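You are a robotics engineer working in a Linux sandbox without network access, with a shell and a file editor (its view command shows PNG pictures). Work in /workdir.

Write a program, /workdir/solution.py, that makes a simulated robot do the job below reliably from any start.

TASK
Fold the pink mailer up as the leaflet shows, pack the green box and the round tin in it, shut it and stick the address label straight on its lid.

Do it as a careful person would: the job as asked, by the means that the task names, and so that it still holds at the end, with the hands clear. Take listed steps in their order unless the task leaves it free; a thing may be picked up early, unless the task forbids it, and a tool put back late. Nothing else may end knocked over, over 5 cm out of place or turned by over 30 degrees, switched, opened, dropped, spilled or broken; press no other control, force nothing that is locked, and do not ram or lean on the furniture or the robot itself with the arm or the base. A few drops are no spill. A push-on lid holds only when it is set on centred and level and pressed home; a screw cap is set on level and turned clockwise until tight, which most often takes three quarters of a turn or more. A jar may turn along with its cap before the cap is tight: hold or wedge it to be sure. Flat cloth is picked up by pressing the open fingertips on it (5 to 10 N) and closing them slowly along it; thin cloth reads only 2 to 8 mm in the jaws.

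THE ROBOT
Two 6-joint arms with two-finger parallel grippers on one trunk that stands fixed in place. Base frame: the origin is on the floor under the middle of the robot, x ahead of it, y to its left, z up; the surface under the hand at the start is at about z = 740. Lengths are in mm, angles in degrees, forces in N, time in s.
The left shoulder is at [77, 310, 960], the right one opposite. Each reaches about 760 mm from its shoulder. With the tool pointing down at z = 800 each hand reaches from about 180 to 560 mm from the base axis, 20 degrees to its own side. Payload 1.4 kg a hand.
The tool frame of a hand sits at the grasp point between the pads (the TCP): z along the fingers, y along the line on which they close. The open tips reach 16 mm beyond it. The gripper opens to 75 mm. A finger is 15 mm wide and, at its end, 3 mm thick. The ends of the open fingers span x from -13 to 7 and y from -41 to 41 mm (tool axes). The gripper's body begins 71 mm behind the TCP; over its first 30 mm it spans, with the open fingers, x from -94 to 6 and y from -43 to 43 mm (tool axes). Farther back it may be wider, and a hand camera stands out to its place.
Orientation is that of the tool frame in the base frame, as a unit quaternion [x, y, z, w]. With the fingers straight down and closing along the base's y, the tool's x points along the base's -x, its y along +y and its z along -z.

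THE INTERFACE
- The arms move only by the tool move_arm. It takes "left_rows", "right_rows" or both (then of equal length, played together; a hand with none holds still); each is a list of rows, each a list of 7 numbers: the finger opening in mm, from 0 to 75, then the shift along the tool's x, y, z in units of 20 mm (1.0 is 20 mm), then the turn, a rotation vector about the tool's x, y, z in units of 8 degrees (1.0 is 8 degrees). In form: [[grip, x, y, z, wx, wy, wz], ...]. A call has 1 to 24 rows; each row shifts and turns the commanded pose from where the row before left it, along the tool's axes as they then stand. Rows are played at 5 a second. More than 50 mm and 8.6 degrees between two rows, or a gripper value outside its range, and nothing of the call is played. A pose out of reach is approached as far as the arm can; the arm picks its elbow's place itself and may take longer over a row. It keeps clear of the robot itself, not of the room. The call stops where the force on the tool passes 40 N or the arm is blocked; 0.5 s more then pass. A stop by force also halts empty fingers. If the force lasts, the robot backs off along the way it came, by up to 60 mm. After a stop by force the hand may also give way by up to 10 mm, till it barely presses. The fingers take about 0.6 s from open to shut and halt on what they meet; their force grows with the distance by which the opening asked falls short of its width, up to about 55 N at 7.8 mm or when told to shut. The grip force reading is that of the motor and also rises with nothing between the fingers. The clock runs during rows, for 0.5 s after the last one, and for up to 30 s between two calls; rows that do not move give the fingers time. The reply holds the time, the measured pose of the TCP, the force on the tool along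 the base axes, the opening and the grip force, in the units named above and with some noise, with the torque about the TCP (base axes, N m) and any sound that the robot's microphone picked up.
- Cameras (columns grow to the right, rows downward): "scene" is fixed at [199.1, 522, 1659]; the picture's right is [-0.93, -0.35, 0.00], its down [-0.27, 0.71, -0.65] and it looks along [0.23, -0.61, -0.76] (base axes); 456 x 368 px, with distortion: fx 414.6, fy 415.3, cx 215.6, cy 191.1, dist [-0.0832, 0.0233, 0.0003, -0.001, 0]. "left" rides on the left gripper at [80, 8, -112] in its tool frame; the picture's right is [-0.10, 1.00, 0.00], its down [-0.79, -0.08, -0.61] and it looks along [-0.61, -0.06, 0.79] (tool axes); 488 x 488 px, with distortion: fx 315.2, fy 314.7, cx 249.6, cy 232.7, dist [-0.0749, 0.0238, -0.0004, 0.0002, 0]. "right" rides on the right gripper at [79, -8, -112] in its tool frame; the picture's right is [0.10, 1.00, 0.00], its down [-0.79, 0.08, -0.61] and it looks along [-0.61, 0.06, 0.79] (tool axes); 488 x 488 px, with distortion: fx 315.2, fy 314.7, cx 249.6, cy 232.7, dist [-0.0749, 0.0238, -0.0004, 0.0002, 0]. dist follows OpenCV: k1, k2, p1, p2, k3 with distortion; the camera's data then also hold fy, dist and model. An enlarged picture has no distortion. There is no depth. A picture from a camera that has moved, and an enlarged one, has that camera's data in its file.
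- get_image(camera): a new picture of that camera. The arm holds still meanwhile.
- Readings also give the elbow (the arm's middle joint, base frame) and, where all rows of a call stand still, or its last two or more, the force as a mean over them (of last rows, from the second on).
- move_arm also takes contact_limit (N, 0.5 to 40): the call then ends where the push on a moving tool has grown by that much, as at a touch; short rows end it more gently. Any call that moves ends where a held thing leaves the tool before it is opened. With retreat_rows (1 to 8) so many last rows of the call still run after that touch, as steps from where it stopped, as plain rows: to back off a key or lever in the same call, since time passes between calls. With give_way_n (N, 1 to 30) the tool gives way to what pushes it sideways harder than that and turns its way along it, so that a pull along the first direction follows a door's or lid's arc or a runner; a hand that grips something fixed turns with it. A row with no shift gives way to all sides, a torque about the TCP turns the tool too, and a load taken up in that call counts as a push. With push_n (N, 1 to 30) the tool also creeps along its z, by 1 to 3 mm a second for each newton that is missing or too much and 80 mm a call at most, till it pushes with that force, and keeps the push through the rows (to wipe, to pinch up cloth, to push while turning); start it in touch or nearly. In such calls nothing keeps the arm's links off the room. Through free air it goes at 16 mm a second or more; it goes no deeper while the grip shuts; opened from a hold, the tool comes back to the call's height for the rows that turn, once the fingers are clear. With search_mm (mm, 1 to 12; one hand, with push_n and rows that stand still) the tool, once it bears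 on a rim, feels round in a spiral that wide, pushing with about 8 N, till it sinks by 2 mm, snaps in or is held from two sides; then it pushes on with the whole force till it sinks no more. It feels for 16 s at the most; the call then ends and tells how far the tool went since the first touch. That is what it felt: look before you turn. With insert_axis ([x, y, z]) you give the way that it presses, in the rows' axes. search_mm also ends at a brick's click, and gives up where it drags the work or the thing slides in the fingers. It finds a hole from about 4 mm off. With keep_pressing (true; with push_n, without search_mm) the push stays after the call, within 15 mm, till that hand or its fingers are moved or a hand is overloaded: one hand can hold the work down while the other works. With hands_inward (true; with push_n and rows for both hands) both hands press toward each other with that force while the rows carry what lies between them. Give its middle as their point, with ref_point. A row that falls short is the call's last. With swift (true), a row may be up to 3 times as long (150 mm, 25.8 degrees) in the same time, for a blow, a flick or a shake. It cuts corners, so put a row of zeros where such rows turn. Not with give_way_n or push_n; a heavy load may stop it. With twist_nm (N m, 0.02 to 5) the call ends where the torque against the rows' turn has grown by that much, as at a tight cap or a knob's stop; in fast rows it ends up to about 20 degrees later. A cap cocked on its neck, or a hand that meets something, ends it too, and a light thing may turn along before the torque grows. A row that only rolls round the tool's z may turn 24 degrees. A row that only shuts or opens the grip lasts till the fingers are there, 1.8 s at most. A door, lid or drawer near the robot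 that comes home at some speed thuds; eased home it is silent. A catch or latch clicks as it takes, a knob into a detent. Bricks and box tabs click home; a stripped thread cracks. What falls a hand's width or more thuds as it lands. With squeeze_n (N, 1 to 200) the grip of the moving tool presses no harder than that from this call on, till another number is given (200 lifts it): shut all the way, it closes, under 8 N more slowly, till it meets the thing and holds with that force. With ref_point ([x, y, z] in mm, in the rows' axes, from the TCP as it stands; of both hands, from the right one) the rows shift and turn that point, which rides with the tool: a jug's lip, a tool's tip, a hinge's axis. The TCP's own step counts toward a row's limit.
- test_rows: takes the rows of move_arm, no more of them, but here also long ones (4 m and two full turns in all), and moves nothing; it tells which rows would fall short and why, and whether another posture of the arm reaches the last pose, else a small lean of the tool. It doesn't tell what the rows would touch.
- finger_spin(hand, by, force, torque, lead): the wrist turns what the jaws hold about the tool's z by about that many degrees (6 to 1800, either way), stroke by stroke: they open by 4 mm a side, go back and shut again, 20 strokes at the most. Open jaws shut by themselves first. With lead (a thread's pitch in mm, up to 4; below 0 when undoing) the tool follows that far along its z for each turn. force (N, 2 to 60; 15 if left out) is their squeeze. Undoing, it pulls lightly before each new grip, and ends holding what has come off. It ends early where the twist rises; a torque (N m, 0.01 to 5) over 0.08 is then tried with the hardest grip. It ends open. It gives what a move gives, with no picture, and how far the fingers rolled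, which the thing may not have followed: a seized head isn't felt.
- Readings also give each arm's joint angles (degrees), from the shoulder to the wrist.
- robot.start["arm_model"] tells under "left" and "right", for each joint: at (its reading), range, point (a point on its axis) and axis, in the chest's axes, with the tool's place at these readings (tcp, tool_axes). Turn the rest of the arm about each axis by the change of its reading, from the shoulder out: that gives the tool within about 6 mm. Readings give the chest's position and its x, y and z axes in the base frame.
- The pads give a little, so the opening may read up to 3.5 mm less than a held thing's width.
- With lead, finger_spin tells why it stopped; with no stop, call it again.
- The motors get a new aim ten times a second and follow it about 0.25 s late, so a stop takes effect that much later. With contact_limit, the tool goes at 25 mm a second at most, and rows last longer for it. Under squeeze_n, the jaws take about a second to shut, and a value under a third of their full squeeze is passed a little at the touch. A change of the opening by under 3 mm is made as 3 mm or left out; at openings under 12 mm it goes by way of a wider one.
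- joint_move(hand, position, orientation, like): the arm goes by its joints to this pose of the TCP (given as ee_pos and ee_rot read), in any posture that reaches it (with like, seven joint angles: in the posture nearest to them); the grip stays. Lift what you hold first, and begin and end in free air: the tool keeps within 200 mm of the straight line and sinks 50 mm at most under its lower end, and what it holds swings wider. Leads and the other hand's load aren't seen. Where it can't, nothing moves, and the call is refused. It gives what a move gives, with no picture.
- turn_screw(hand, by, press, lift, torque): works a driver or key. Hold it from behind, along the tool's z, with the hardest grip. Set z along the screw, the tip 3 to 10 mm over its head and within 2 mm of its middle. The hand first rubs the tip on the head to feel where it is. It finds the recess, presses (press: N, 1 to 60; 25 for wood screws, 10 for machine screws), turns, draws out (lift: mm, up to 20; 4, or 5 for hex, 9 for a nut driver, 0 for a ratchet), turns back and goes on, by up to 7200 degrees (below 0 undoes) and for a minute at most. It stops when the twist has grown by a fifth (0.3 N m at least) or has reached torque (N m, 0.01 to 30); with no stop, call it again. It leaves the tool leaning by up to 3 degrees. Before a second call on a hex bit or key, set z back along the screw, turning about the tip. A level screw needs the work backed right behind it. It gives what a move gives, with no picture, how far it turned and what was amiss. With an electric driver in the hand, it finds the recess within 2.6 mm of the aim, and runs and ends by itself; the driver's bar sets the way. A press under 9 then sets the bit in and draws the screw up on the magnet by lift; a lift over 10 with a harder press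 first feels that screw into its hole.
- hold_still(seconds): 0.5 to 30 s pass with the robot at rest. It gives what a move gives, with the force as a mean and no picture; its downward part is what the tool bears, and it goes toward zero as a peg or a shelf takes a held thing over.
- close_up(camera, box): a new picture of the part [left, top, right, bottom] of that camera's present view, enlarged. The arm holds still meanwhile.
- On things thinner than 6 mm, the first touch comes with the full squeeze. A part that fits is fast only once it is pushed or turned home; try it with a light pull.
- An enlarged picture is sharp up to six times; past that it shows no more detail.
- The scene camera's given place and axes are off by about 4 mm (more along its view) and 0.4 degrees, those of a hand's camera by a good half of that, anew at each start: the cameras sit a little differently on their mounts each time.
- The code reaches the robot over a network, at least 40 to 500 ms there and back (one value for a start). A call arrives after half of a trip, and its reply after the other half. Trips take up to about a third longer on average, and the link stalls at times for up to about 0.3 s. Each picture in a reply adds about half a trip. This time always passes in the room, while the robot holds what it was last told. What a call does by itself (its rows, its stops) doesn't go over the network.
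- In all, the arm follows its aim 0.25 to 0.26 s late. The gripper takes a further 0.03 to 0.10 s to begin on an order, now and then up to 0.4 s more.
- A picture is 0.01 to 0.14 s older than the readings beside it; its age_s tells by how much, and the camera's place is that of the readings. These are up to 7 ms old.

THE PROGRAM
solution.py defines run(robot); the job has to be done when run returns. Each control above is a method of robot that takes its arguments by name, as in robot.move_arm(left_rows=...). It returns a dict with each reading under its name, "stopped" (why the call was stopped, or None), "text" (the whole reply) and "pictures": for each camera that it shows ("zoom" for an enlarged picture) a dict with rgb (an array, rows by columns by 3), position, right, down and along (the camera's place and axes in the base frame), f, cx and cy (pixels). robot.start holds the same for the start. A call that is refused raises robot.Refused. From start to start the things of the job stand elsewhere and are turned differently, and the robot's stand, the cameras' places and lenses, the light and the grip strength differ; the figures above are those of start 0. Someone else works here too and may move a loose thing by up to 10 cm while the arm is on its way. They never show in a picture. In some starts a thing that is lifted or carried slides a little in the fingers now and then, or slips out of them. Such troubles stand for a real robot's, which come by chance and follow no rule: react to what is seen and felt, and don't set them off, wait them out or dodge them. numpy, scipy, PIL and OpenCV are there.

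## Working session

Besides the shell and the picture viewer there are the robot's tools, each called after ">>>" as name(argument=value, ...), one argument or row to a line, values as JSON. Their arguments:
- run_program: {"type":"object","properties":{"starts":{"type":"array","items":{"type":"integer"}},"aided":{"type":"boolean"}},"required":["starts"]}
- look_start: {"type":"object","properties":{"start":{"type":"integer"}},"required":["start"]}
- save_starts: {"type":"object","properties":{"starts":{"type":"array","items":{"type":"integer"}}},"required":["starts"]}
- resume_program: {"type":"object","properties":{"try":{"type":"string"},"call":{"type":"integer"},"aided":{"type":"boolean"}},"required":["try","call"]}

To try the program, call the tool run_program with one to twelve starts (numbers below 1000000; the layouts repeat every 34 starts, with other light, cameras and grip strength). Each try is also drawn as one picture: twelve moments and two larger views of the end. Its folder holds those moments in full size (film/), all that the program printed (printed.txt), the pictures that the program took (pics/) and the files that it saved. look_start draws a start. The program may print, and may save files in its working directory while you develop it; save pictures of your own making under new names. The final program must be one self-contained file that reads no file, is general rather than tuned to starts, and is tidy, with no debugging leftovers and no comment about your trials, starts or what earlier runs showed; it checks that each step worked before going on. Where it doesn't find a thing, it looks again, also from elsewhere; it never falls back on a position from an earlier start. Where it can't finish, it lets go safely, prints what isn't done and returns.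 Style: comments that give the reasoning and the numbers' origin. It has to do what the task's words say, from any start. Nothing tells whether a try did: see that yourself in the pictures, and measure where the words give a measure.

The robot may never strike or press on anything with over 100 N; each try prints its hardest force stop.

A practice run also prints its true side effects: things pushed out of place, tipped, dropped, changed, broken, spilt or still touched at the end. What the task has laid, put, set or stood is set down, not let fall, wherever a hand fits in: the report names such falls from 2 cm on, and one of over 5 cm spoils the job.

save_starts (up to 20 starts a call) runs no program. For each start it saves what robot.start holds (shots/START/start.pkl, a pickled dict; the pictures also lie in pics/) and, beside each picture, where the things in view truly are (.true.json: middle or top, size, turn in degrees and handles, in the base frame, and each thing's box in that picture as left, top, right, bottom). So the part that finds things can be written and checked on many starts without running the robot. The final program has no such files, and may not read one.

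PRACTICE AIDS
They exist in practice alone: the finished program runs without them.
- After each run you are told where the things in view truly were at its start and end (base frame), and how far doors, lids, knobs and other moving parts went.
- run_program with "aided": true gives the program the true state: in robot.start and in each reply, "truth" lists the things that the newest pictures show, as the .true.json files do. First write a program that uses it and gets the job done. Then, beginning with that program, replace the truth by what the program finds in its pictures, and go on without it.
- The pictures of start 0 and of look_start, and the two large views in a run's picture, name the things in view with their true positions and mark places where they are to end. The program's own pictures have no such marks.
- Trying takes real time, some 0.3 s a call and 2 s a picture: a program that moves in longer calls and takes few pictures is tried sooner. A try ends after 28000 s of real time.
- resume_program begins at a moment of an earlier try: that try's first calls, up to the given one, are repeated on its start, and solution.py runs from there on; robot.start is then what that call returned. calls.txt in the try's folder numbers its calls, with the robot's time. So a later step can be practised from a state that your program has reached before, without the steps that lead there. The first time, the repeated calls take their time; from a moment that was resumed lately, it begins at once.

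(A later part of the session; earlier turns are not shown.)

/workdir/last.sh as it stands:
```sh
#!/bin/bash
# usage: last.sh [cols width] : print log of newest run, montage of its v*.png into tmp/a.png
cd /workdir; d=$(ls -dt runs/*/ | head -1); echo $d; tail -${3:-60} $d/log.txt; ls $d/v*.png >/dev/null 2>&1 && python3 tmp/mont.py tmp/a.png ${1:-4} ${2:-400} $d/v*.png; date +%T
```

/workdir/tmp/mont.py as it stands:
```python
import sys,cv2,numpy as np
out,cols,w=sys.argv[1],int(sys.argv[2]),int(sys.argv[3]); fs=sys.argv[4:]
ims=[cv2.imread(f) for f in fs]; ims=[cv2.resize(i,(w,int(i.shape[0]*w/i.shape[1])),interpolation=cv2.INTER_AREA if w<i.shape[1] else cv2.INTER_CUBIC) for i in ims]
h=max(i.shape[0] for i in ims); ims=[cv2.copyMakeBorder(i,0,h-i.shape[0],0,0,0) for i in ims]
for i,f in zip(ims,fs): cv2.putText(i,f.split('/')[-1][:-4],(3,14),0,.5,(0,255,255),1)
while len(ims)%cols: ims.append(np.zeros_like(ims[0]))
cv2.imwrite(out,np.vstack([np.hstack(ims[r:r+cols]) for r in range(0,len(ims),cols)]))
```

```bash
cd /workdir && ./last.sh 3 500 70 | sed -E 's/ [LR](fe|be|o|t|i)=-?[0-9]+//g'
```

```text
runs/069_start5/
#279 497.2 R at [  71.5 -114.3  116.9] d [1.6 0.7 2.5] r [-0.4 -0.5  0.3] F [ 5.4 -2.1  0. ] 
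#280   >> M[356.0, -40.0, 742.0] 1.0 tilt 0 Rw=81 lid=-2 Lw=4 B=90
#281 499.0 R at [  20.8 -100.7  115.7] d [-10.9   7.7   1.3] r [1.  2.8 0.8] F [ 2.8 -0.7 -0.2] 
#282   >> M[356.0, -40.0, 742.0] 1.0 tilt 0 Rw=81 lid=-2 Lw=4 B=90 F=90
#283 501.2 R at [ 40.9 -46.3 120.4] d [10.4  0.2  6. ] r [ 0.1 -3.3 -0.1] F [-6.8 -0.5 -0.6] 
#284   >> M[356.0, -40.0, 742.0] 1.0 tilt 0 Rw=160 lid=-2 B=90 Lw=4 F=90
    NEAR R tuck:1 
#286 509.3 R at [ -20.3 -187.1  149.5] d [-0.3  2.9 -0.5] r [0.1 0.1 0.2] F [ 1.4 -0.5 -2.1] 
#287   >> M[356.0, -40.0, 742.0] 1.0 tilt 0 lid=-2 Lw=4 Rw=94 B=90
#288 512.4 L at [ 36.4 179.6 229.6] d [ 6.4 -0.4 -0.4] r [0.2 1.8 0.7] F [ 4.2 -1.7  1.6] w 39.6 g 0.1 
#289 515.6 R at [ 54.4 -23.9 202.3] d [0.4 2.1 3.9] r [ 0.2 -0.5  0.3] F [1.7 0.8 2.3] w 40.3 g 0.0 
#290 517.6 R at [ 54.2 -23.6 201.4] d [0.2 2.4 3. ] r [ 0.1 -0.6  0.4] F [4.6 2.8 9.4] w 2.0 g 50.8 
#291 520.1 L at [ 74.9 115.8 118.9] d [5.  0.8 4.5] r [-0.1  0.7  0.1] F [0.8 0.5 2.1] 
#292   >> M[356.0, -40.0, 742.0] 1.0 tilt 0 Lw=4 Rw=94 B=90
#293 521.9 L at [ 34.1 110.4 113.3] d [ 2.4  2.  -1.1] r [-0.   2.1  0.3] F [ 5.3  1.5 -1.3] 
#294   >> M[356.0, -40.0, 741.0] 1.0 tilt 0 Lw=33 Rw=94 B=90
#295 524.1 L at [ 40.8  52.3 114.9] d [10.3  5.8  0.5] r [0.3 0.2 1.6] F [-5.4  5.9 -1. ] 
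#296   >> M[357.0, -42.0, 742.0] 1.0 tilt 1 Lw=154 tuck=1 B=90 Rw=94 F=90
    NEAR L lid:0 tuck:-1 
#298 532.1 L at [-17.7 189.7 150.7] d [ 2.3 -0.3  0.7] r [0.2 1.6 0.3] F [ 4.   1.  -1.6] 
#299   >> M[357.0, -42.0, 742.0] 1.0 tilt 0 tuck=1 Rw=94 Lw=90 B=90
#300 535.9 R at [ 10.  -24.  166.8] d [ 1.3  2.  -2.1] r [-0.3  0.5  0.3] F [-0.7  0.6  7.9] w 2.0 g 50.9 
#301   >> M[360.0, -42.0, 743.0] 1.0 tilt 2 tuck=74 Rw=94 lid=8 Lw=90 F=90 B=90
#303 543.5 R at [  2.8 -33.4 216.7] d [0.9 3.  1.3] r [-0.3 -0.7  0.3] F [ 0.4  0.7 -1.5] w 30.0 g 0.0 
#304   >> M[362.0, -41.0, 741.0] 1.0 tilt 0 tuck=42 Rw=94 lid=1 Lw=90
SAVED s0 call 304
#305 546.9 R at [ 29.7 -24.9 162.4] d [ 1.1  1.1 -1.4] r [-0.6 -0.2  0.4] F [5.2 1.8 1.1] w 60.8 g 0.1 
#306 552.7 R at [ 33.8 -22.4 166.4] d [5.2 3.6 2.6] r [ 0.3 -1.5  0.4] F [-0.8 -0.3  0.9] w 2.6 g 17.3 
#307   >> M[330.0, -40.0, 743.0] 1.0 tilt 2 tuck=-9 lid=-4 Rw=94 Lw=90 B=90
    NEAR R tuck:-8 
#308 555.1 R at [ 41.  -21.5 163.8] d [18.9  4.5 14.1] r [ 0.8 -4.7 -0.3] F [3.7 1.2 7.1] w 2.6 g 16.8 
#309   >> M[330.0, -40.0, 748.0] 1.0 tilt 6 tuck=32 lid=-2 Rw=94 Lw=90 B=90
    NEAR R tuck:-2 
#310 557.6 R at [ 46.4 -21.1 158.9] d [10.2  4.9 18.9] r [ 1.3 -3.5 -0.5] F [ 0.6 -2.8  8.7] w 2.6 g 17.5 
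#311   >> M[332.0, -39.0, 756.0] 0.0 tilt 15 tuck=74 lid=8 Rw=94 Lw=90 B=90 F=90
    NEAR R lid:-2 tuck:-6 
#313 564.9 R at [ 20.7 -24.4 190.4] d [-0.2  1.6 -2.8] r [-0.3 -0.2  0.4] F [ 0.4 -1.1 -2.4] w 60.8 g 0.0 
#314   >> M[328.0, -39.0, 741.0] 1.0 tilt 0 tuck=31 lid=-2 Rw=94 Lw=90 B=90
SAVED s1 call 314
18:16:15
```

View /workdir/runs/069_start5/film.png

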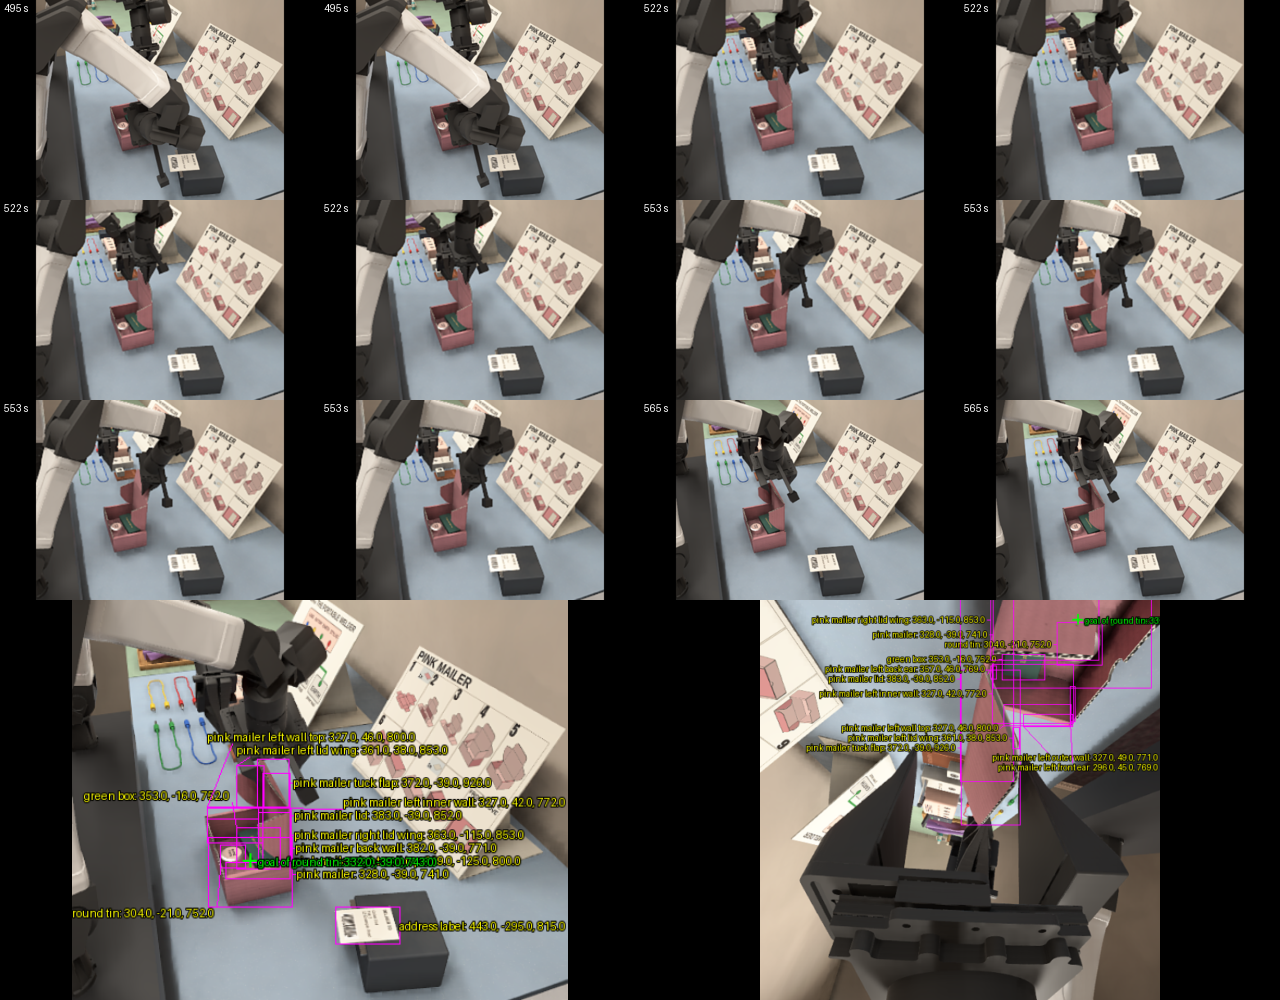

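```bash
cd /workdir && cat dev/a_core.py dev/b_move.py
```

```text
import cv2
import numpy as np
from scipy.ndimage import map_coordinates
from scipy.optimize import least_squares
from scipy.spatial.transform import Rotation

SIDES = ("left", "right")
UP = np.array([0.0, 0.0, 1.0])
DOWN = np.diag([-1.0, 1.0, -1.0])  # fingers straight down, closing along y
TIP = 16.0  # the fingertips reach this far beyond the TCP


class Failed(Exception):
    """A step that cannot be finished; the text says what is left undone."""


def vec(*x):
    return np.array(x, float)


def unit(v):
    v = np.asarray(v, float)
    return v / np.linalg.norm(v, axis=-1, keepdims=True)


def cross(a, b):
    a, b = np.asarray(a, float), np.asarray(b, float)
    return a[..., [1, 2, 0]] * b[..., [2, 0, 1]] - a[..., [2, 0, 1]] * b[..., [1, 2, 0]]


def turn(rotvec):
    """Rotation matrix of a rotation vector in degrees."""
    return cv2.Rodrigues(np.radians(np.asarray(rotvec, float)))[0]


def turn_of(R):
    return Rotation.from_matrix(R).as_rotvec(degrees=True)


def rx(a):
    return turn([a, 0, 0])


def ry(a):
    return turn([0, a, 0])


def rz(a):
    return turn([0, 0, a])


def sind(a):
    return np.sin(np.radians(a))


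def cosd(a):
    return np.cos(np.radians(a))


def axes(z, x):
    """Tool orientation with the fingers along z and the camera's side as near to x as can be."""
    z = unit(z)
    x = unit(np.asarray(x, float) - np.dot(x, z) * z)
    return np.array([x, cross(z, x), z]).T


def blend(a, b, f):
    """The pose (point, orientation) that lies the share f of the way from a to b."""
    return a[0] + (b[0] - a[0]) * f, a[1] @ turn(turn_of(a[1].T @ b[1]) * f)


class Arm:
    """One arm's kinematics: as the motors read it, and as it truly stands."""

    USED = [0, 1, 3, 4, 5, 6]  # the third of the seven listed joints does not move
    # The errors that calibration finds, with the spread expected of each: joint zeros (degrees),
    # sag (degrees per N m of gravity), play towards the side that gravity pulls to (degrees),
    # the mount's tilt and shift, and the camera's turn and shift on the gripper.
    SPREAD = np.r_[[1.5] * 3, [3.5] * 3, 0.01, 0.06, 0.1, 0.15, 0.15, 0.01, [0.03] * 3, [0.1] * 3,
                   0.4, 0.5, 0.1, [10.0] * 3, [0.25] * 3, [2.0] * 3]
    USUAL = np.r_[[0.0] * 6, 0.0, 0.03, 0.05, 0.25, 0.2, 0.0, [0.0] * 3, [0.1] * 3,
                  0.0, -0.7, 0.0, [0.0] * 9]

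    def __init__(self, start, side):
        model, chest = start["arm_model"][side], np.array(start["chest position"], float)
        self.side = side
        self.at = np.array(model["at"])[self.USED]
        self.range = np.array(model["range"])[self.USED]
        self.points = np.array(model["point"])[self.USED] + chest
        self.axes = unit(np.array(model["axis"])[self.USED])
        self.tcp = np.array(model["tcp"]) + chest
        self.tool = Rotation.from_matrix(np.array(model["tool_axes"]).T).as_matrix()
        self.errors = self.USUAL.copy()

    def chain(self, q):
        """TCP, tool axes, and each joint's point and axis at the joint readings q."""
        R, t, points, dirs = np.eye(3), np.zeros(3), [], []
        for point, axis, angle in zip(self.points, self.axes, q - self.at):
            points.append(R @ point + t)
            dirs.append(R @ axis)
            R = R @ turn(axis * angle)
            t = points[-1] - R @ point
        return R @ self.tcp + t, R @ self.tool, np.array(points), np.array(dirs)

    def gravity(self, q):
        """Joint torques (N m) of rough link masses; calibration scales them."""
        p, R, P, A = self.chain(q)
        at = np.array([P[0], (P[1] + P[2]) / 2, (P[2] + P[3]) / 2, (P[3] + P[4]) / 2, P[5],
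                       p + R @ [-38, 0, -100]])
        weight = 9.81e-3 * vec(0, 1.3, 1.0, 0.45, 0.4, 0.7)
        lever = np.cumsum((at * weight[:, None])[::-1], 0)[::-1] - P * np.cumsum(weight[::-1])[::-1, None]
        return (A * cross(lever, -UP)).sum(1)

    def real(self, q, errors=None, load=None):
        """Like chain, with the calibrated errors."""
        e = self.errors if errors is None else errors
        load = self.gravity(q) if load is None else load
        p, R, P, A = self.chain(q + e[:6] + e[6:12] * load + e[12:18] * np.tanh(load / 0.05))
        Q = turn(e[18:21])
        t = self.points[0] + e[21:24] - Q @ self.points[0]
        return Q @ p + t, Q @ R, P @ Q.T + t, A @ Q.T

    def solve(self, p, R, q, real=True):
        """Joint readings near q for this TCP pose, and their margin to the stops (< 0: no reach)."""
        for _ in range(40):
            p1, R1, P, A = self.real(q) if real else self.chain(q)
            miss = np.r_[p - p1, 200 * np.radians(turn_of(R @ R1.T))]
            if np.abs(miss).max() < 0.05:
                break
            J = np.vstack([cross(A, p1 - P).T, 200 * A.T])
            step = np.degrees(np.linalg.solve(J.T @ J + 25 * np.eye(6), J.T @ miss))
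            q = q + step * min(1.0, 20 / np.abs(step).max())
        if np.abs(miss).max() > 0.5:
            return q, -np.abs(miss).max()
        return q, min((q - self.range[:, 0]).min(), (self.range[:, 1] - q).min())


# Joint stiffness (N m per radian), from the joints' lag under a measured push.
STIFFNESS = vec(80, 80, 80, 10, 10, 10)


def tip_of(p, R):
    return p + TIP * R[:, 2]


class At:
    """A point of a hand's way: the middle between the fingertips, the tool's axes, the opening
    and the force that the fingertips are to exert. Axes and opening stay if left out."""

    def __init__(self, tip, R=None, grip=None, push=(0, 0, 0), twist=(0, 0, 0)):
        self.tip, self.R, self.grip = np.array(tip, float), R, grip
        self.push, self.twist = np.array(push, float), np.array(twist, float)


class Hands:
    """Moves both hands in true (calibrated) coordinates."""

    def __init__(self, robot):
        self.robot = robot
        self.reply = robot.start
        self.arm = {s: Arm(robot.start, s) for s in SIDES}
        self.aim = {s: self.joints(s) for s in SIDES}  # the joint angles last commanded
        self.goal = {s: At(*self.pose(s), self.width(s)) for s in SIDES}  # what they stand for

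    def joints(self, side):
        return np.array(self.reply[side + "_joint angles"])[Arm.USED]

    def pose(self, side):
        p, R = self.arm[side].real(self.joints(side))[:2]
        return tip_of(p, R), R

    def force(self, side):
        return np.array(self.reply[side + "_contact_force"], float)

    def width(self, side):
        return float(self.reply[side + "_width"])

    def anchor(self, side):
        """Rows are steps from the last command, which is unknown at first and after a stop;
        a joint move to where the hand stands makes it known again."""
        q = self.joints(side)
        p, R = self.arm[side].chain(q)[:2]
        self.aim[side], self.goal[side] = q, At(*self.pose(side), self.goal[side].grip)
        try:
            self.reply = self.robot.joint_move(hand=side, position=p.tolist(),
                                               orientation=Rotation.from_matrix(R).as_quat().tolist(),
                                               like=np.insert(q, 2, 0.0).tolist())
        except self.robot.Refused:  # a stop has set the command to the measured pose anyway
            pass

    def track(self, side, way, speed):
        """One (command, joints at rest, way point) for each row along a list of At."""
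        arm, here, out = self.arm[side], self.goal[side], []
        q = self.aim[side]
        for goal in way:
            R = here.R if goal.R is None else goal.R
            grip = here.grip if goal.grip is None else goal.grip
            # A newton moves the command by up to 7 mm, so the push is ramped as well.
            steps = max(np.linalg.norm(goal.tip - here.tip) / (0.2 * speed), 1,
                        np.linalg.norm(turn_of(here.R.T @ R)) / 7, np.linalg.norm(goal.push - here.push) / 2.5)
            n = int(np.ceil(steps - 1e-3))
            for f in np.arange(1, n + 1) / n:
                at = At(*blend((here.tip, here.R), (goal.tip, R), f), here.grip + (grip - here.grip) * f,
                        here.push + (goal.push - here.push) * f, here.twist + (goal.twist - here.twist) * f)
                q, margin = arm.solve(at.tip - TIP * at.R[:, 2], at.R, q)
                if margin < 0.5:
                    raise Failed(f"the {side} arm cannot reach {np.round(at.tip)} ({np.round(q)})")
                P, A = arm.real(q)[2:]
                lead = np.degrees((cross(A, at.tip - P) @ at.push + A @ at.twist) / 1000 / STIFFNESS)
                out.append((q + lead, q, at))
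            here = at
        return out

    def play(self, tracks, **options):
        """Plays the tracks of one or both hands together. Returns why it was stopped, or None."""
        length = max(len(t) for t in tracks.values())
        tracks = {s: t + [t[-1]] * (length - len(t)) for s, t in tracks.items()}
        for first in range(0, length, 24):
            rows = {}
            for side, track in tracks.items():
                p0, R0 = self.arm[side].chain(self.aim[side])[:2]
                rows[side + "_rows"] = []
                for aim, _, at in track[first:first + 24]:
                    p, R = self.arm[side].chain(aim)[:2]
                    rows[side + "_rows"].append([float(at.grip), *(R0.T @ (p - p0) / 20), *(turn_of(R0.T @ R) / 8)])
                    p0, R0 = p, R
                self.aim[side], self.goal[side] = aim, at
            # Swift rows may be longer, which a push's ramp on top of a full step needs.
            swift = any(np.linalg.norm(r[1:4]) > 2.45 or np.linalg.norm(r[4:]) > 1.06 for t in rows.values() for r in t)
            self.reply = self.robot.move_arm(**rows, **options, **({"swift": True} if swift else {}))
            self.trace(tracks)
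            why = self.reply["stopped"] or ("out of reach" if "out of reach" in self.reply["text"] else None)
            if why:
                for side in SIDES:  # a stop resets the commands of both hands
                    self.anchor(side)
                return why
        return None

    def move(self, speed=120, options=None, **ways):
        return self.play({s: self.track(s, w, speed) for s, w in ways.items()}, **(options or {}))

    def trace(self, sides):
        pass
```

```bash
cd /workdir && cat dev/c_shape.py dev/d_model.py dev/h_fold.py dev/z_dev.py; cat mk.sh dry.sh last.sh
```

```text
def hand_spheres(opening):
    """The gripper as spheres (x, y, z, radius) in tool axes, from its given size and its outline."""
    out = []
    for z, back, thick in ((12, -7, 3), (4, -14, 4), (-6, -23, 5.5), (-18, -33, 8), (-30, -44, 12),
                           (-43, -58, 17), (-57, -90, 23)):
        r = max(thick / 2, 2.5)
        for x in np.linspace(6 - r, back + r, int((6 - back) / max(1.6 * r, 9)) + 1):
            out += [(x, s * (opening + thick) / 2, z, r) for s in (-1, 1)]
    out += [(x, y, -77, 11) for x in np.linspace(-84, -4, 5) for y in np.linspace(-33, 33, 4)]
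    out += [(-44, 0, z, 30) for z in (-105, -130, -155, -180)] + [(-84, 0, -97, 15)]
    out += [(x, 0, -122, 7) for x in (0, 15, 30, 45, 60)] + [(88, 0, -120, 17)]
    return np.array(out, float)


def arm_spheres(arm, q, opening, real=True):
    """Spheres (x, y, z, radius) of the hand, wrist and forearm in the base frame."""
    p, R, P, A = arm.real(q) if real else arm.chain(q)
    hand = hand_spheres(opening)
    hand[:, :3] = hand[:, :3] @ R.T + p
    wrist = p + R @ [-44, 0, -167]
    out = unit(P[4] - wrist)
    out = A[4] * np.sign(A[4] @ out)
    across = unit(cross(A[2], P[3] - P[2]))
    across *= np.sign(across[2]) or 1
    links = [(*(wrist + out * d), 34) for d in (50, 68)]
    links += [(*((wrist + out * 55) * (1 - f) + (P[3] + out * 25) * f), 26) for f in (0.5, 0.9)]
    links += [(*(P[3] + A[3] * d), 34) for d in (-12, 12)]
    links += [(*(P[2] * (1 - f) + P[3] * f + across * 45 * (1 - f)), 36) for f in np.linspace(0.1, 0.85, 6)]
    return np.vstack([hand, links])


def sphere_gap(a, b):
    return (np.linalg.norm(a[:, None, :3] - b[None, :, :3], axis=2) - a[:, 3, None] - b[None, :, 3]).min()


def body_gap(spheres):
    """Gap to the robot's own stand: solid for x < 155 and z < 852, as test_rows reports it."""
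    d = spheres[:, [0, 2]] - [155, 852]
    return (np.linalg.norm(np.maximum(d, 0), axis=1) + np.minimum(d.max(1), 0) - spheres[:, 3]).min()


class Block:
    """An upright box: middle of its footprint, bearing of its first side, and size from the table up."""

    def __init__(self, centre, yaw, size):
        self.centre, self.yaw, self.size = vec(*centre[:2], TABLE), yaw, np.array(size, float)

    def gap(self, spheres):
        d = np.abs((spheres[:, :3] - self.centre) @ rz(self.yaw)) - self.size * [0.5, 0.5, 1]
        return (np.linalg.norm(np.maximum(d, 0), axis=1) + np.minimum(d.max(1), 0) - spheres[:, 3]).min()


CARD = 2.8  # thickness of the board
TABLE = 740.0


def arc(u, v, radius, start, end, n):
    return [(u + radius * cosd(a), v + radius * sind(a)) for a in np.linspace(start, end, n)]


def both(half):
    return half + [(u, -v) for u, v in half[::-1]]


def blank():
    """The mailer's panels, measured on pictures of the flat blank: u runs towards the lid, v to the
    left, from the middle of the base. Each is (parent, point on its crease, way out, outline)."""
    panels = {
        "base": (None, (0, 0), (1, 0), both([(-54, 88.3), (54, 88.3)])),
        "front": ("base", (-54, 0), (-1, 0), both([(-111.5, 85.3), (-54, 85.3)])),
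        "back": ("base", (54, 0), (1, 0), both([(54, 85.3), (111.8, 85.3)])),
        "lid": ("back", (112, 0), (1, 0), both([(112, 77.5), (216, 77.5)])),
        "tuck": ("lid", (216, 0), (1, 0), both([(216, 72.5)] + arc(250, 54, 18.5, 90, 0, 5))),
    }
    ear = [(57, 85.3), (57, 131), (61, 135), (94.5, 135), (108.5, 110.3), (110.3, 85.3)]
    wing = [(114, 77.5), (119, 92), (126, 102), (136, 110.5), (159, 126), (193, 126), (209, 77.5)]
    for side, s in (("left", 1), ("right", -1)):
        for name, parent, crease, outline in (
                ("front ear", "front", 85, [(-u, v) for u, v in ear]),
                ("back ear", "back", 85, ear),
                ("wing", "lid", 77, wing),
                ("outer", "base", 88.3, [(-55.5, 88.3), (-55.5, 146.3), (55.5, 146.3), (55.5, 88.3)]),
                ("top", side + " outer", 146.3, [(-51.2, 146.3), (-51, 153.1), (51, 153.1), (51.2, 146.3)]),
                ("inner", side + " top", 153.1, [(-51, 153.1), (-48.4, 209.4), (48.4, 209.4), (51, 153.1)])):
            panels[f"{side} {name}"] = (parent, (0, s * crease), (0, s), [(u, s * v) for u, v in outline])
    for name, (parent, point, out, outline) in panels.items():
        outline = np.array(outline, float)
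        area = np.sum(outline[:, 0] * np.roll(outline[:, 1], -1) - outline[:, 1] * np.roll(outline[:, 0], -1))
        outline = outline[::1 if area > 0 else -1]
        panels[name] = (parent, vec(*point, CARD / 2), vec(*out, 0), np.c_[outline, np.full(len(outline), CARD / 2)])
    return panels


PANELS = blank()


class Mailer:
    """Where the mailer's base lies, and how far each crease is folded (degrees from flat)."""

    def __init__(self, origin, R, folds=None):
        self.origin, self.R = np.array(origin, float), R
        self.folds = {name: 0.0 for name in PANELS} | (folds or {})

    def but(self, folds):
        return Mailer(self.origin, self.R, self.folds | folds)

    def at(self, u, v, z):
        return self.origin + self.R @ [u, v, z]

    def frames(self):
        """For each panel (R, t), which take a point of the flat blank to where it now is."""
        out = {}
        for name, (parent, point, way, _) in PANELS.items():
            R, t = out.get(parent, (self.R, self.origin))
            folded = R @ turn(cross(way, UP) * self.folds[name])
            out[name] = folded, t + R @ point - folded @ point
        return out

    def gaps(self, spheres):
        """Each panel's least distance from the spheres."""
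        out = {}
        for name, (R, t) in self.frames().items():
            outline = PANELS[name][3]
            normals = unit(cross(np.roll(outline, -1, 0) - outline, UP))
            p = (spheres[:, :3] - t) @ R
            beside = np.maximum((p @ normals.T - (outline * normals).sum(1)).max(1), 0)
            out[name] = (np.hypot(beside, p[:, 2] - CARD / 2) - spheres[:, 3]).min() - CARD / 2
        return out


def held(az, pitch=0.0, lean=0.0):
    """A hand's orientation in the mailer's axes: its camera's side faces the bearing az, its top
    is tipped by pitch towards that side, and the whole leans by lean towards az + 90."""
    return rz(az) @ rx(-lean) @ ry(pitch) @ DOWN @ rz(180)


class Job:
    chunk = 99

    def __init__(self, hands, mailer):
        self.hands, self.mailer = hands, mailer

    def at(self, point, R=None, grip=None, push=(0, 0, 0), twist=(0, 0, 0)):
        """A way point given in the mailer's axes."""
        M = self.mailer.R
        return At(self.mailer.at(*point), None if R is None else M @ R, grip, M @ push, M @ twist)

    def pinch(self, side, panel, edge, bearing, az, pitch, lean=48, press=16, squeeze=5, shove=3, dwell=0):
        """Starts a crease with one hand. One fingertip presses the board inside the crease, the other
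        squeezes the panel's edge (at `edge`, from the bearing `bearing`), and the hand leans over the
        first fingertip, so that friction lifts the edge. Tells whether the edge stayed in the jaws."""
        hands = self.hands
        hinge, out = PANELS[panel][1:3]
        axis, across = cross(out, UP), vec(cosd(bearing), sind(bearing), 0)
        start = self.mailer.folds[panel]
        if "top" in panel:
            start += self.mailer.folds[panel.replace("top", "inner")]
            hinge = hinge + 3.4 * out

        def rim(angle):
            return hinge + turn(axis * angle) @ (vec(*edge, CARD / 2) - hinge)

        inner = vec(*rim(start)[:2], CARD) - 74.5 * across
        x = cross(UP, across)
        x *= np.sign(x @ [cosd(az), sind(az), 0])
        level = held(np.degrees(np.arctan2(x[1], x[0])), pitch)
        upright = turn(axis * -2) @ level
        above = rim(start)[2] - 0.3  # how far up the outer finger the edge lies
        middle = inner + 37.5 * across - [0, 0, 4]
        land = middle + 5 * across
        hands.move(**{side: [self.at(land + [0, 0, above + 30], turn(axis * -3) @ level, 75), self.at(land + [0, 0, 12])]},
                   options=dict(squeeze_n=200))
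        slide = self.at(middle, push=-7 * across - 5 * UP)
        hold = -press * UP - shove * across
        down = self.at(middle, upright, 75, hold, cross(-25 * across, -press * UP))
        hands.move(**{side: [self.at(land - [0, 0, 2]), self.at(land, push=-5 * UP), slide, slide]}, speed=40)
        hands.move(**{side: [down]})
        hands.move(**{side: [At(down.tip, down.R, 45, down.push, down.twist)] * 2}, options=dict(squeeze_n=squeeze))
        way = []
        for angle in np.arange(start + 2, 135, 4.0):
            span = rim(angle) - inner
            flat = np.hypot(span @ out, span[2])
            tilt = np.degrees(np.arctan2(span[2], span @ out) - np.arcsin((above - 1.2) / flat))
            if tilt > lean:
                break
            Q = turn(axis * tilt)
            width = span @ (Q @ across)
            middle = inner + Q @ across * width / 2
            lift = 2 * turn(axis * angle) @ UP
            way.append(self.at(middle - [0, 0, 2], Q @ upright, 30, hold, cross(inner - middle, hold) + cross(span, lift)))
        hands.move(**{side: way + [way[-1]] * int(5 * dwell)}, speed=40)
        self.note()
        caught = hands.width(side) > width - 14
        # Lean back the same way and let the card spring back between the fingers.
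        width = hands.goal[side].grip = hands.width(side)
        back = [At(w.tip, w.R, width + (75 - width) * f, w.push, w.twist) for w, f in zip(way[::-2], np.linspace(0, 1, len(way[::-2])))]
        hands.move(**{side: back + [down, self.at(land + [0, 0, 6]), self.at((*land[:2], 60))]}, options=dict(squeeze_n=200))
        return caught

    def on_lid(self, back, lid, grip, out=0.0, push=(0, 0, 0)):
        """The left hand astride the lid, 72 mm above its crease, when the back wall and the lid
        stand at these angles to the table; drawn back along its fingers by `out`."""
        R = held(90, 45, lid - 90)
        point = vec(54 + 58 * cosd(back) + 72 * cosd(lid), 45, 1.4 + 58 * sind(back) + 72 * sind(lid))
        return self.at(point - out * R[:, 2], R, grip, push)

    def on_front(self, angle, grip, press=0.0, v=-40, pitch=25):
        """The right hand's fingertips 14 mm above the front crease, the wall at this angle."""
        return self.at((-54 - 14 * cosd(angle), v, 1.4 + 14 * sind(angle)), held(-90, pitch, angle - 90), grip, (0, 0, -press))

    def note(self):
        pass

    def hold_base(self, side, u, v, pitch=15, press=22, grip=75):
        R = held(90 if side == "left" else -90, pitch)
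        return [self.at((u, v, 60), R, grip), self.at((u, v, 12))], [self.at((u, v, -3)), self.at((u, v, -2), push=(0, 0, -press))]


# ---------------------------------------------------------------- development aids
import pickle, os, json, sys, traceback
np.set_printoptions(precision=1, suppress=True, linewidth=220)
_log = open('log.txt', 'w', buffering=1)
def log(*a): print(*a, file=_log)
SHORT = {'front wall':'F','back wall':'B','lid':'lid','tuck flap':'tuck'}
for _s in ('left','right'):
    for _n,_k in (('front ear','fe'),('back ear','be'),('outer wall','o'),('wall top','t'),('inner wall','i'),('lid wing','w')): SHORT[f'{_s} {_n}'] = _s[0].upper()+_k
def truth_line(r):
    out = []
    for t in r.get('truth') or []:
        n = t['name']
        if n == 'pink mailer': out.insert(0, f"M{t['centre']} {t['yaw']+90} tilt {t['tilt']}")
        elif n[12:] in SHORT and n.startswith('pink') and abs(t['now']) > 0.6: out.append(f"{SHORT[n[12:]]}={t['now']:.0f}")
        elif n in ('green box','round tin','address label') and ITEMS: out.append(f"{n[:5]}{t['centre']} {t['yaw']} {t['tilt']}")
    return ' '.join(out)
class Counting:
    def __init__(s, robot, n=0): s._r = robot; s.n = n; s.start = robot.start; s.Refused = robot.Refused; s.truth = None
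    def __getattr__(s, k):
        f = getattr(s._r, k)
        def g(**kw):
            r = f(**kw); s.n += 1
            if r.get('truth'): s.truth = r['truth']
            for line in r['text'].split('\n'):
                if k in ('move_arm','joint_move','hold_still') and not line.startswith(('t:','stops so far','left_','right_','left joints','right joints','chest')): log('    !', line[:230])
            return r
        return g
FRAME = [np.zeros(3), np.eye(3)]
def _trace(self, sides):
    o, M = FRAME
    for s in sides:
        p, Rr = self.pose(s); a = self.goal[s].tip
        log(f"#{self.robot.n} {self.reply['t']} {s[0].upper()} at {M.T@(p-o)} d {M.T@(p-a)} r {M.T@turn_of(Rr@self.goal[s].R.T)} F {M.T@self.force(s)}{' w %.1f g %.1f'%(self.width(s),self.reply[s+'_grip_force']) if self.width(s) else ''}", self.reply['stopped'] or '')
Hands.trace = _trace
def shot(h, centre=None, half=200, cam='scene', tag=''):
    sc = h.robot.start.get('pictures', {}).get('scene') or SCENE[0]
    if cam == 'scene':
        d = np.array([sc['right'], sc['down'], sc['along']]) @ ((FRAME[0] + [0,0,40] if centre is None else centre) - sc['position'])
        x, y, w = sc['cx'] + sc['f']*d[0]/d[2], sc['cy'] + sc['f']*d[1]/d[2], sc['f']*half/d[2]
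        r = h.robot.close_up(camera='scene', box=[max(0,x-w), max(0,y-w*.8), min(455,x+w), min(367,y+w*.8)]); p = r['pictures']['zoom']
    else:
        r = h.robot.get_image(camera=cam); p = r['pictures'][cam]
    cv2.imwrite(f'v{h.robot.n:03d}{tag}.png', p['rgb'][..., ::-1])
    log(f'#{h.robot.n} shot {tag}', truth_line(r))
    return r
SCENE = [None]; ITEMS = []
def cached(robot, n):
    h = Hands(Counting(robot)); c = pickle.load(open(f'/workdir/dev/cal{n}.pkl', 'rb'))
    for s in SIDES: h.arm[s].errors = c[s]
    FRAME[:] = c['frame']; SCENE[0] = robot.start['pictures']['scene']
    for s in SIDES: h.anchor(s)
    return h
def save(h, name, **extra):
    d = {k: v for k, v in h.__dict__.items() if k != 'robot'}
    d['arm'] = {s: a.__dict__ for s, a in h.arm.items()}; d['goal'] = {s: a.__dict__ for s, a in h.goal.items()}
    pickle.dump(dict(h=d, frame=FRAME, scene=SCENE[0], n=h.robot.n, **extra), open(name + '.pkl', 'wb')); log('SAVED', name, 'call', h.robot.n)
def load(robot, path):
    c = pickle.load(open('/workdir/runs/' + path + '.pkl', 'rb')); h = Hands.__new__(Hands); h.__dict__.update(c['h']); h.robot = Counting(robot, c['n'])
    h.arm = {}; h.goal = {s: At(**d) for s, d in c['h']['goal'].items()}
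    for s in SIDES: h.arm[s] = Arm.__new__(Arm); h.arm[s].__dict__.update(c['h']['arm'][s])
    FRAME[:] = c['frame']; SCENE[0] = c['scene']
    return h, c
def W(u, v, z): return FRAME[0] + FRAME[1] @ [u, v, z]
def A(z, x): return FRAME[1] @ axes(z, x)
TABLE = 740.0
OBST = {'feeder': Block(vec(443,-295,0)+rz(-103)@[0,43,0], -103, (118,120,76)), 'label': Block((443,-295), -103, (60,80,76))}
_play = Hands.play
def play_checked(self, tracks, **options):
    n = max(len(t) for t in tracks.values()); worst = [99, 99, 999]; near = {}
    for k in sorted(set(range(0, n, 2)) | {n-1}):
        st = {s: (tracks[s][min(k, len(tracks[s])-1)] if s in tracks else (self.aim[s], self.joints(s), self.goal[s])) for s in SIDES}
        S = {s: arm_spheres(self.arm[s], st[s][0], st[s][2].grip, real=False) for s in SIDES}
        worst[0] = min(worst[0], *[body_gap(S[s]) for s in tracks]); worst[1] = min(worst[1], sphere_gap(S['left'], S['right']))
        S = {s: arm_spheres(self.arm[s], st[s][1], st[s][2].grip) for s in SIDES}; worst[2] = min(worst[2], sphere_gap(S['left'], S['right']))
    for k in sorted(set(range(0, n, 2)) | {n-1}):
        for s in tracks:
            t = tracks[s][min(k, len(tracks[s])-1)]; S = arm_spheres(self.arm[s], t[1], t[2].grip)
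            for name, b in OBST.items(): near[name] = min(near.get(name, 99), b.gap(S))
    if any(v < 10 for v in near.values()): log('    TIGHT', *[f'{k} {v:.0f}' for k, v in near.items() if v < 10])
    if worst[0] < 14 or worst[1] < 12 or worst[2] < 25: log('    TIGHT body %.0f arms %.0f real %.0f' % tuple(worst))
    if DRY:
        for s in tracks:
            self.aim[s], q, self.goal[s] = tracks[s][-1]; self.reply = dict(self.reply); self.reply[s+'_joint angles'] = np.insert(q, 2, 0)
        self.robot.n += 1; log('#%d' % self.robot.n, *[f'{s[0]} {FRAME[1].T@(self.goal[s].tip-FRAME[0])} q {self.aim[s].round()}' for s in tracks]); return None
    return _play(self, tracks, **options)
Hands.play = play_checked
DRY = bool(os.environ.get('DRY'))
if DRY:
    def shot(*a, **k): pass
    def _anchor(self, side): self.aim[side] = self.joints(side); self.goal[side] = At(*self.pose(side), self.goal[side].grip)
    Hands.anchor = _anchor
def P(u, v, z, R=None, g=None, f=(0,0,0), t=(0,0,0)): return At(W(u,v,z), R, g, FRAME[1] @ np.array(f, float), FRAME[1] @ np.array(t, float))
def tipshot(h, side, half=60, tag=''):
    if DRY: return
    r = h.robot.close_up(camera=side, box=[249-half, 185-half, 249+half, 185+half]); cv2.imwrite(f'v{h.robot.n:03d}{tag}.png', r['pictures']['zoom']['rgb'][..., ::-1]); log(f'#{h.robot.n} shot', truth_line(r))
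def park(s): return At(vec(250, 430 if s=='left' else -480, 950), DOWN, 75)
def peek(h, tag=''):
    if DRY: return
    r = h.robot.close_up(camera='scene', box=_box(h, 170)); cv2.imwrite(f'v{h.robot.n:03d}{tag}.png', r['pictures']['zoom']['rgb'][..., ::-1]); log(f'#{h.robot.n}   >>', truth_line(r))
def _box(h, half):
    sc = SCENE[0]; d = np.array([sc['right'], sc['down'], sc['along']]) @ (FRAME[0] + [0,0,40] - sc['position'])
    x, y, w = sc['cx'] + sc['f']*d[0]/d[2], sc['cy'] + sc['f']*d[1]/d[2], sc['f']*half/d[2]
    return [max(0,x-w), max(0,y-w*.8), min(455,x+w), min(367,y+w*.8)]
def O(az, pitch=0, lean=0):
    """camera side at azimuth az (mailer frame); pitch: top towards camera side; lean: top towards az+90"""
    return FRAME[1] @ rz(az) @ rx(-lean) @ ry(pitch) @ np.diag([1., -1, -1])
def T(h, name): return next((t for t in h.robot.truth if t['name'] == ('pink mailer ' + name).strip()), None)
def sync(h):
    if DRY: return
    peek(h); m = T(h, ''); yaw = m['yaw'] + 90
    for a, b in (('left inner wall', 'right inner wall'), ('left back ear', 'right back ear'), ('left front ear', 'right front ear')):
        if T(h, a) and T(h, b):
            d = np.subtract(T(h, a)['centre'], T(h, b)['centre']); y2 = np.degrees(np.arctan2(-d[0], d[1]))
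            if abs(y2 - yaw) < 0.9: yaw = y2; break
    FRAME[:] = [vec(*m['centre'][:2], 740), rz(yaw)]
def pinch(h, side, H, out, L, th0, lean, az, pitch=0, d=None, N=24, squeeze=14, show=True, hover=20):
    """H: hinge point (u,v); out: azimuth of flap"""
    o = vec(cosd(out), sind(out), 0); H = vec(*H, 1.4)
    d = 70 - L*cosd(th0) if d is None else d
    I = H - d*o + [0,0,1.4]; s = max(L*sind(th0) - 1.4, -2.5) + 1.4
    sg = np.sign(-o @ [cosd(az+90), sind(az+90), 0])
    def st(th, g, n, lift=1):
        E = H + L*(cosd(th)*o + sind(th)*UP); D = np.linalg.norm(E-I)
        phi = np.degrees(np.arctan2((E-I)[2], (E-I)@o) - np.arcsin(min(s/D,.98))); y = cosd(phi)*o + sind(phi)*UP
        mid = I + y*np.sqrt(max(D*D - s*s,1))/2
        return phi, P(*mid, O(az, pitch, sg*phi), g, [0,0,-n], cross(I-mid, [0,0,-n]) + lift*cross(E-I, 2*(cosd(th)*UP - sind(th)*o)))
    R = O(az, pitch, -sg*1.5); m = I + 37.5*o
    h.move(**{side: [P(*m[:2], L*sind(th0)+hover, R, 75), P(*m[:2], 10)]}, options=dict(squeeze_n=200))
    h.move(**{side: [P(*m[:2], 2), P(*m[:2], 2, f=[0,0,-N], t=cross(-25*o, [0,0,-N]))]}, speed=40)
    g = h.goal[side]
    h.move(**{side: [At(g.tip, g.R, 0, g.push, g.twist)]*5}, options=dict(squeeze_n=squeeze))
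    way = []
    for th in np.arange(th0+2, 135, 4.):
        phi, at = st(th, 0, N)
        if phi > lean: break
        way.append(at)
    log('   to theta', th-4)
    h.move(**{side: way}, speed=40)
    if show: peek(h)
    g = way[-1]
    h.move(**{side: [At(g.tip, g.R, 75, g.push, g.twist)]*2 + [At(g.tip + [0,0,3], g.R), P(*m[:2], 65, R)]}, options=dict(squeeze_n=200))

NAMES = {'front':'front wall','back':'back wall','lid':'lid','tuck':'tuck flap'}
for _s in SIDES:
    for _a,_b in (('front ear','front ear'),('back ear','back ear'),('outer','outer wall'),('top','wall top'),('inner','inner wall'),('wing','lid wing')): NAMES[f'{_s} {_a}'] = f'{_s} {_b}'
def check(h, side, at, m, q=None):
    """offline: reach and gaps of one pose"""
    q, mar = h.arm[side].solve(at.tip - TIP*at.R[:,2], at.R, h.aim[side] if q is None else q)
    S = arm_spheres(h.arm[side], q, at.grip or 0); g = m.gaps(S)
    return q, S, f"q{q.round()} mar {mar:.0f} body {body_gap(S):.0f} table {(S[:,2]-S[:,3]).min()-740:.0f} " + ' '.join(f'{k}:{v:.0f}' for k, v in g.items() if v < 6)
def front(h, v=-30, keep=True):
    th = 0
    for k in range(2):
        pinch(h,'right',(-54,v),180,57.5,th,48,-90,8,show=False); sync(h)
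        th = (20+15*k) if DRY else T(h,'front wall')['now']
    def at(lean,g,N=8,z=14,du=0): return P(-54+du+z*sind(lean),v,1.4+z*cosd(lean),O(-90,20,lean),g,[0,0,-N])
    h.move(right=[P(-76,v,50,O(-90,20,0),75),P(-76,v,3),P(-76,v,3,f=[0,0,-12])],speed=80)
    h.move(right=[P(-66,v,3,g=35,f=[0,0,-12]),P(-56,v,3,g=10,f=[0,0,-12]),at(0,12,0),at(0,0,0),at(0,0,0)],options=dict(squeeze_n=50),speed=50)
    h.move(right=[at(46,0,8)],speed=50); peek(h)
    h.move(right=[at(0,0,3)],speed=50); peek(h)
def _look(self):
    h = self.hands
    if not DRY:
        sync(h); folds = dict(self.mailer.folds)
        for k, n in NAMES.items():
            if T(h, n): folds[k] = T(h, n)['now']
        self.mailer = Mailer(FRAME[0], FRAME[1], folds)
    else: FRAME[:] = self.mailer.origin, self.mailer.R
Job.look = _look
Job.note = lambda self: peek(self.hands)
def job(robot, n=5):
    h = cached(robot, n); return Job(h, Mailer(*FRAME))
def keep(j, name): save(j.hands, name, mailer=j.mailer.__dict__, extra={k: v for k, v in j.__dict__.items() if k not in ('hands', 'mailer')})
def back(robot, path):
    h, c = load(robot, path); j = Job(h, Mailer(**c['mailer'])); j.__dict__.update(c['extra']); return j
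def expect(j, **f):
    if DRY: j.mailer = j.mailer.but({k.replace('_', ' '): v for k, v in f.items()})

def gaps(j, side, ats, folds={}):
    q = j.hands.aim[side]
    for at in ats:
        q, S, t = check(j.hands, side, at, j.mailer.but(folds), q); log('   chk', t)

def touch(j, m=None, tag=''):
    """non-fingertip parts near the mailer"""
    h = j.hands; m = m or j.mailer
    for s in SIDES:
        S = arm_spheres(h.arm[s], h.joints(s), h.goal[s].grip); H = hand_spheres(h.goal[s].grip)
        body = np.r_[H[:, 2] < -25, np.ones(len(S) - len(H), bool)]
        g = {k: v for k, v in m.gaps(S[body]).items() if v < 2 and not (k == 'front' and v > -3 and h.goal[s].grip < 3)}; t = (S[body, 2] - S[body, 3]).min() - 740
        if g or t < 10: log(f'    NEAR{tag} {s[0].upper()}', ' '.join(f'{k}:{v:.0f}' for k, v in g.items()), f'table {t:.0f}' if t < 10 else '')
def true_mailer(j):
    h = j.hands; folds = dict(j.mailer.folds); m = T(h, '')
    for k, n in NAMES.items():
        if T(h, n): folds[k] = T(h, n)['now']
    if not T(h, 'back wall') and T(h, 'lid') and m:
        d = rz(-m['yaw'] - 90) @ (np.subtract(T(h, 'lid')['centre'], m['centre'])); folds['back'] = np.degrees(np.arctan2(d[2], d[0] - 54)) - folds['lid'] * 0.47
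    return Mailer(vec(*m['centre'][:2], 740), rz(m['yaw'] + 90), folds) if m else j.mailer.but(folds)
def _note(self, **f):
    expect(self, **f)
    if DRY: touch(self)
    else: peek(self.hands); touch(self, true_mailer(self))
Job.note = _note
def _look(self):
    h = self.hands
    if not DRY:
        peek(h); m = true_mailer(self); FRAME[:] = m.origin, m.R; self.mailer = m
    else: FRAME[:] = self.mailer.origin, self.mailer.R
Job.look = _look
def away(s): return At(vec(130, 560 if s=='left' else -560, 990), rz(60 if s=='left' else -60) @ DOWN, 75)
def w_(a): return vec(cosd(a), 0, sind(a))
#!/bin/bash
# usage: mk.sh  (experiment text on stdin)
cd /workdir; cat > dev/exp.py; cat dev/[a-y]_*.py dev/z_dev.py dev/exp.py > solution.py; python3 -m py_compile solution.py
#!/bin/bash
# usage: dry.sh START : kinematic dry run of solution.py
mkdir -p /workdir/tmp/dry; cd /workdir/tmp/dry; DRY=1 python3 -c "
import pickle,runpy
class R: start=pickle.load(open('/workdir/shots/$1/start.pkl','rb')); Refused=RuntimeError
try: runpy.run_path('/workdir/solution.py')['run'](R())
except Exception as e:
    import traceback; print(traceback.format_exc()[-600:])
"; if [ -z "$2" ]; then grep -A1 TIGHT log.txt | grep -v '^--'; tail -1 log.txt; else cat log.txt; fi
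#!/bin/bash
# usage: last.sh [cols width] : print log of newest run, montage of its v*.png into tmp/a.png
cd /workdir; d=$(ls -dt runs/*/ | head -1); echo $d; tail -${3:-60} $d/log.txt; ls $d/v*.png >/dev/null 2>&1 && python3 tmp/mont.py tmp/a.png ${1:-4} ${2:-400} $d/v*.png; date +%T
```

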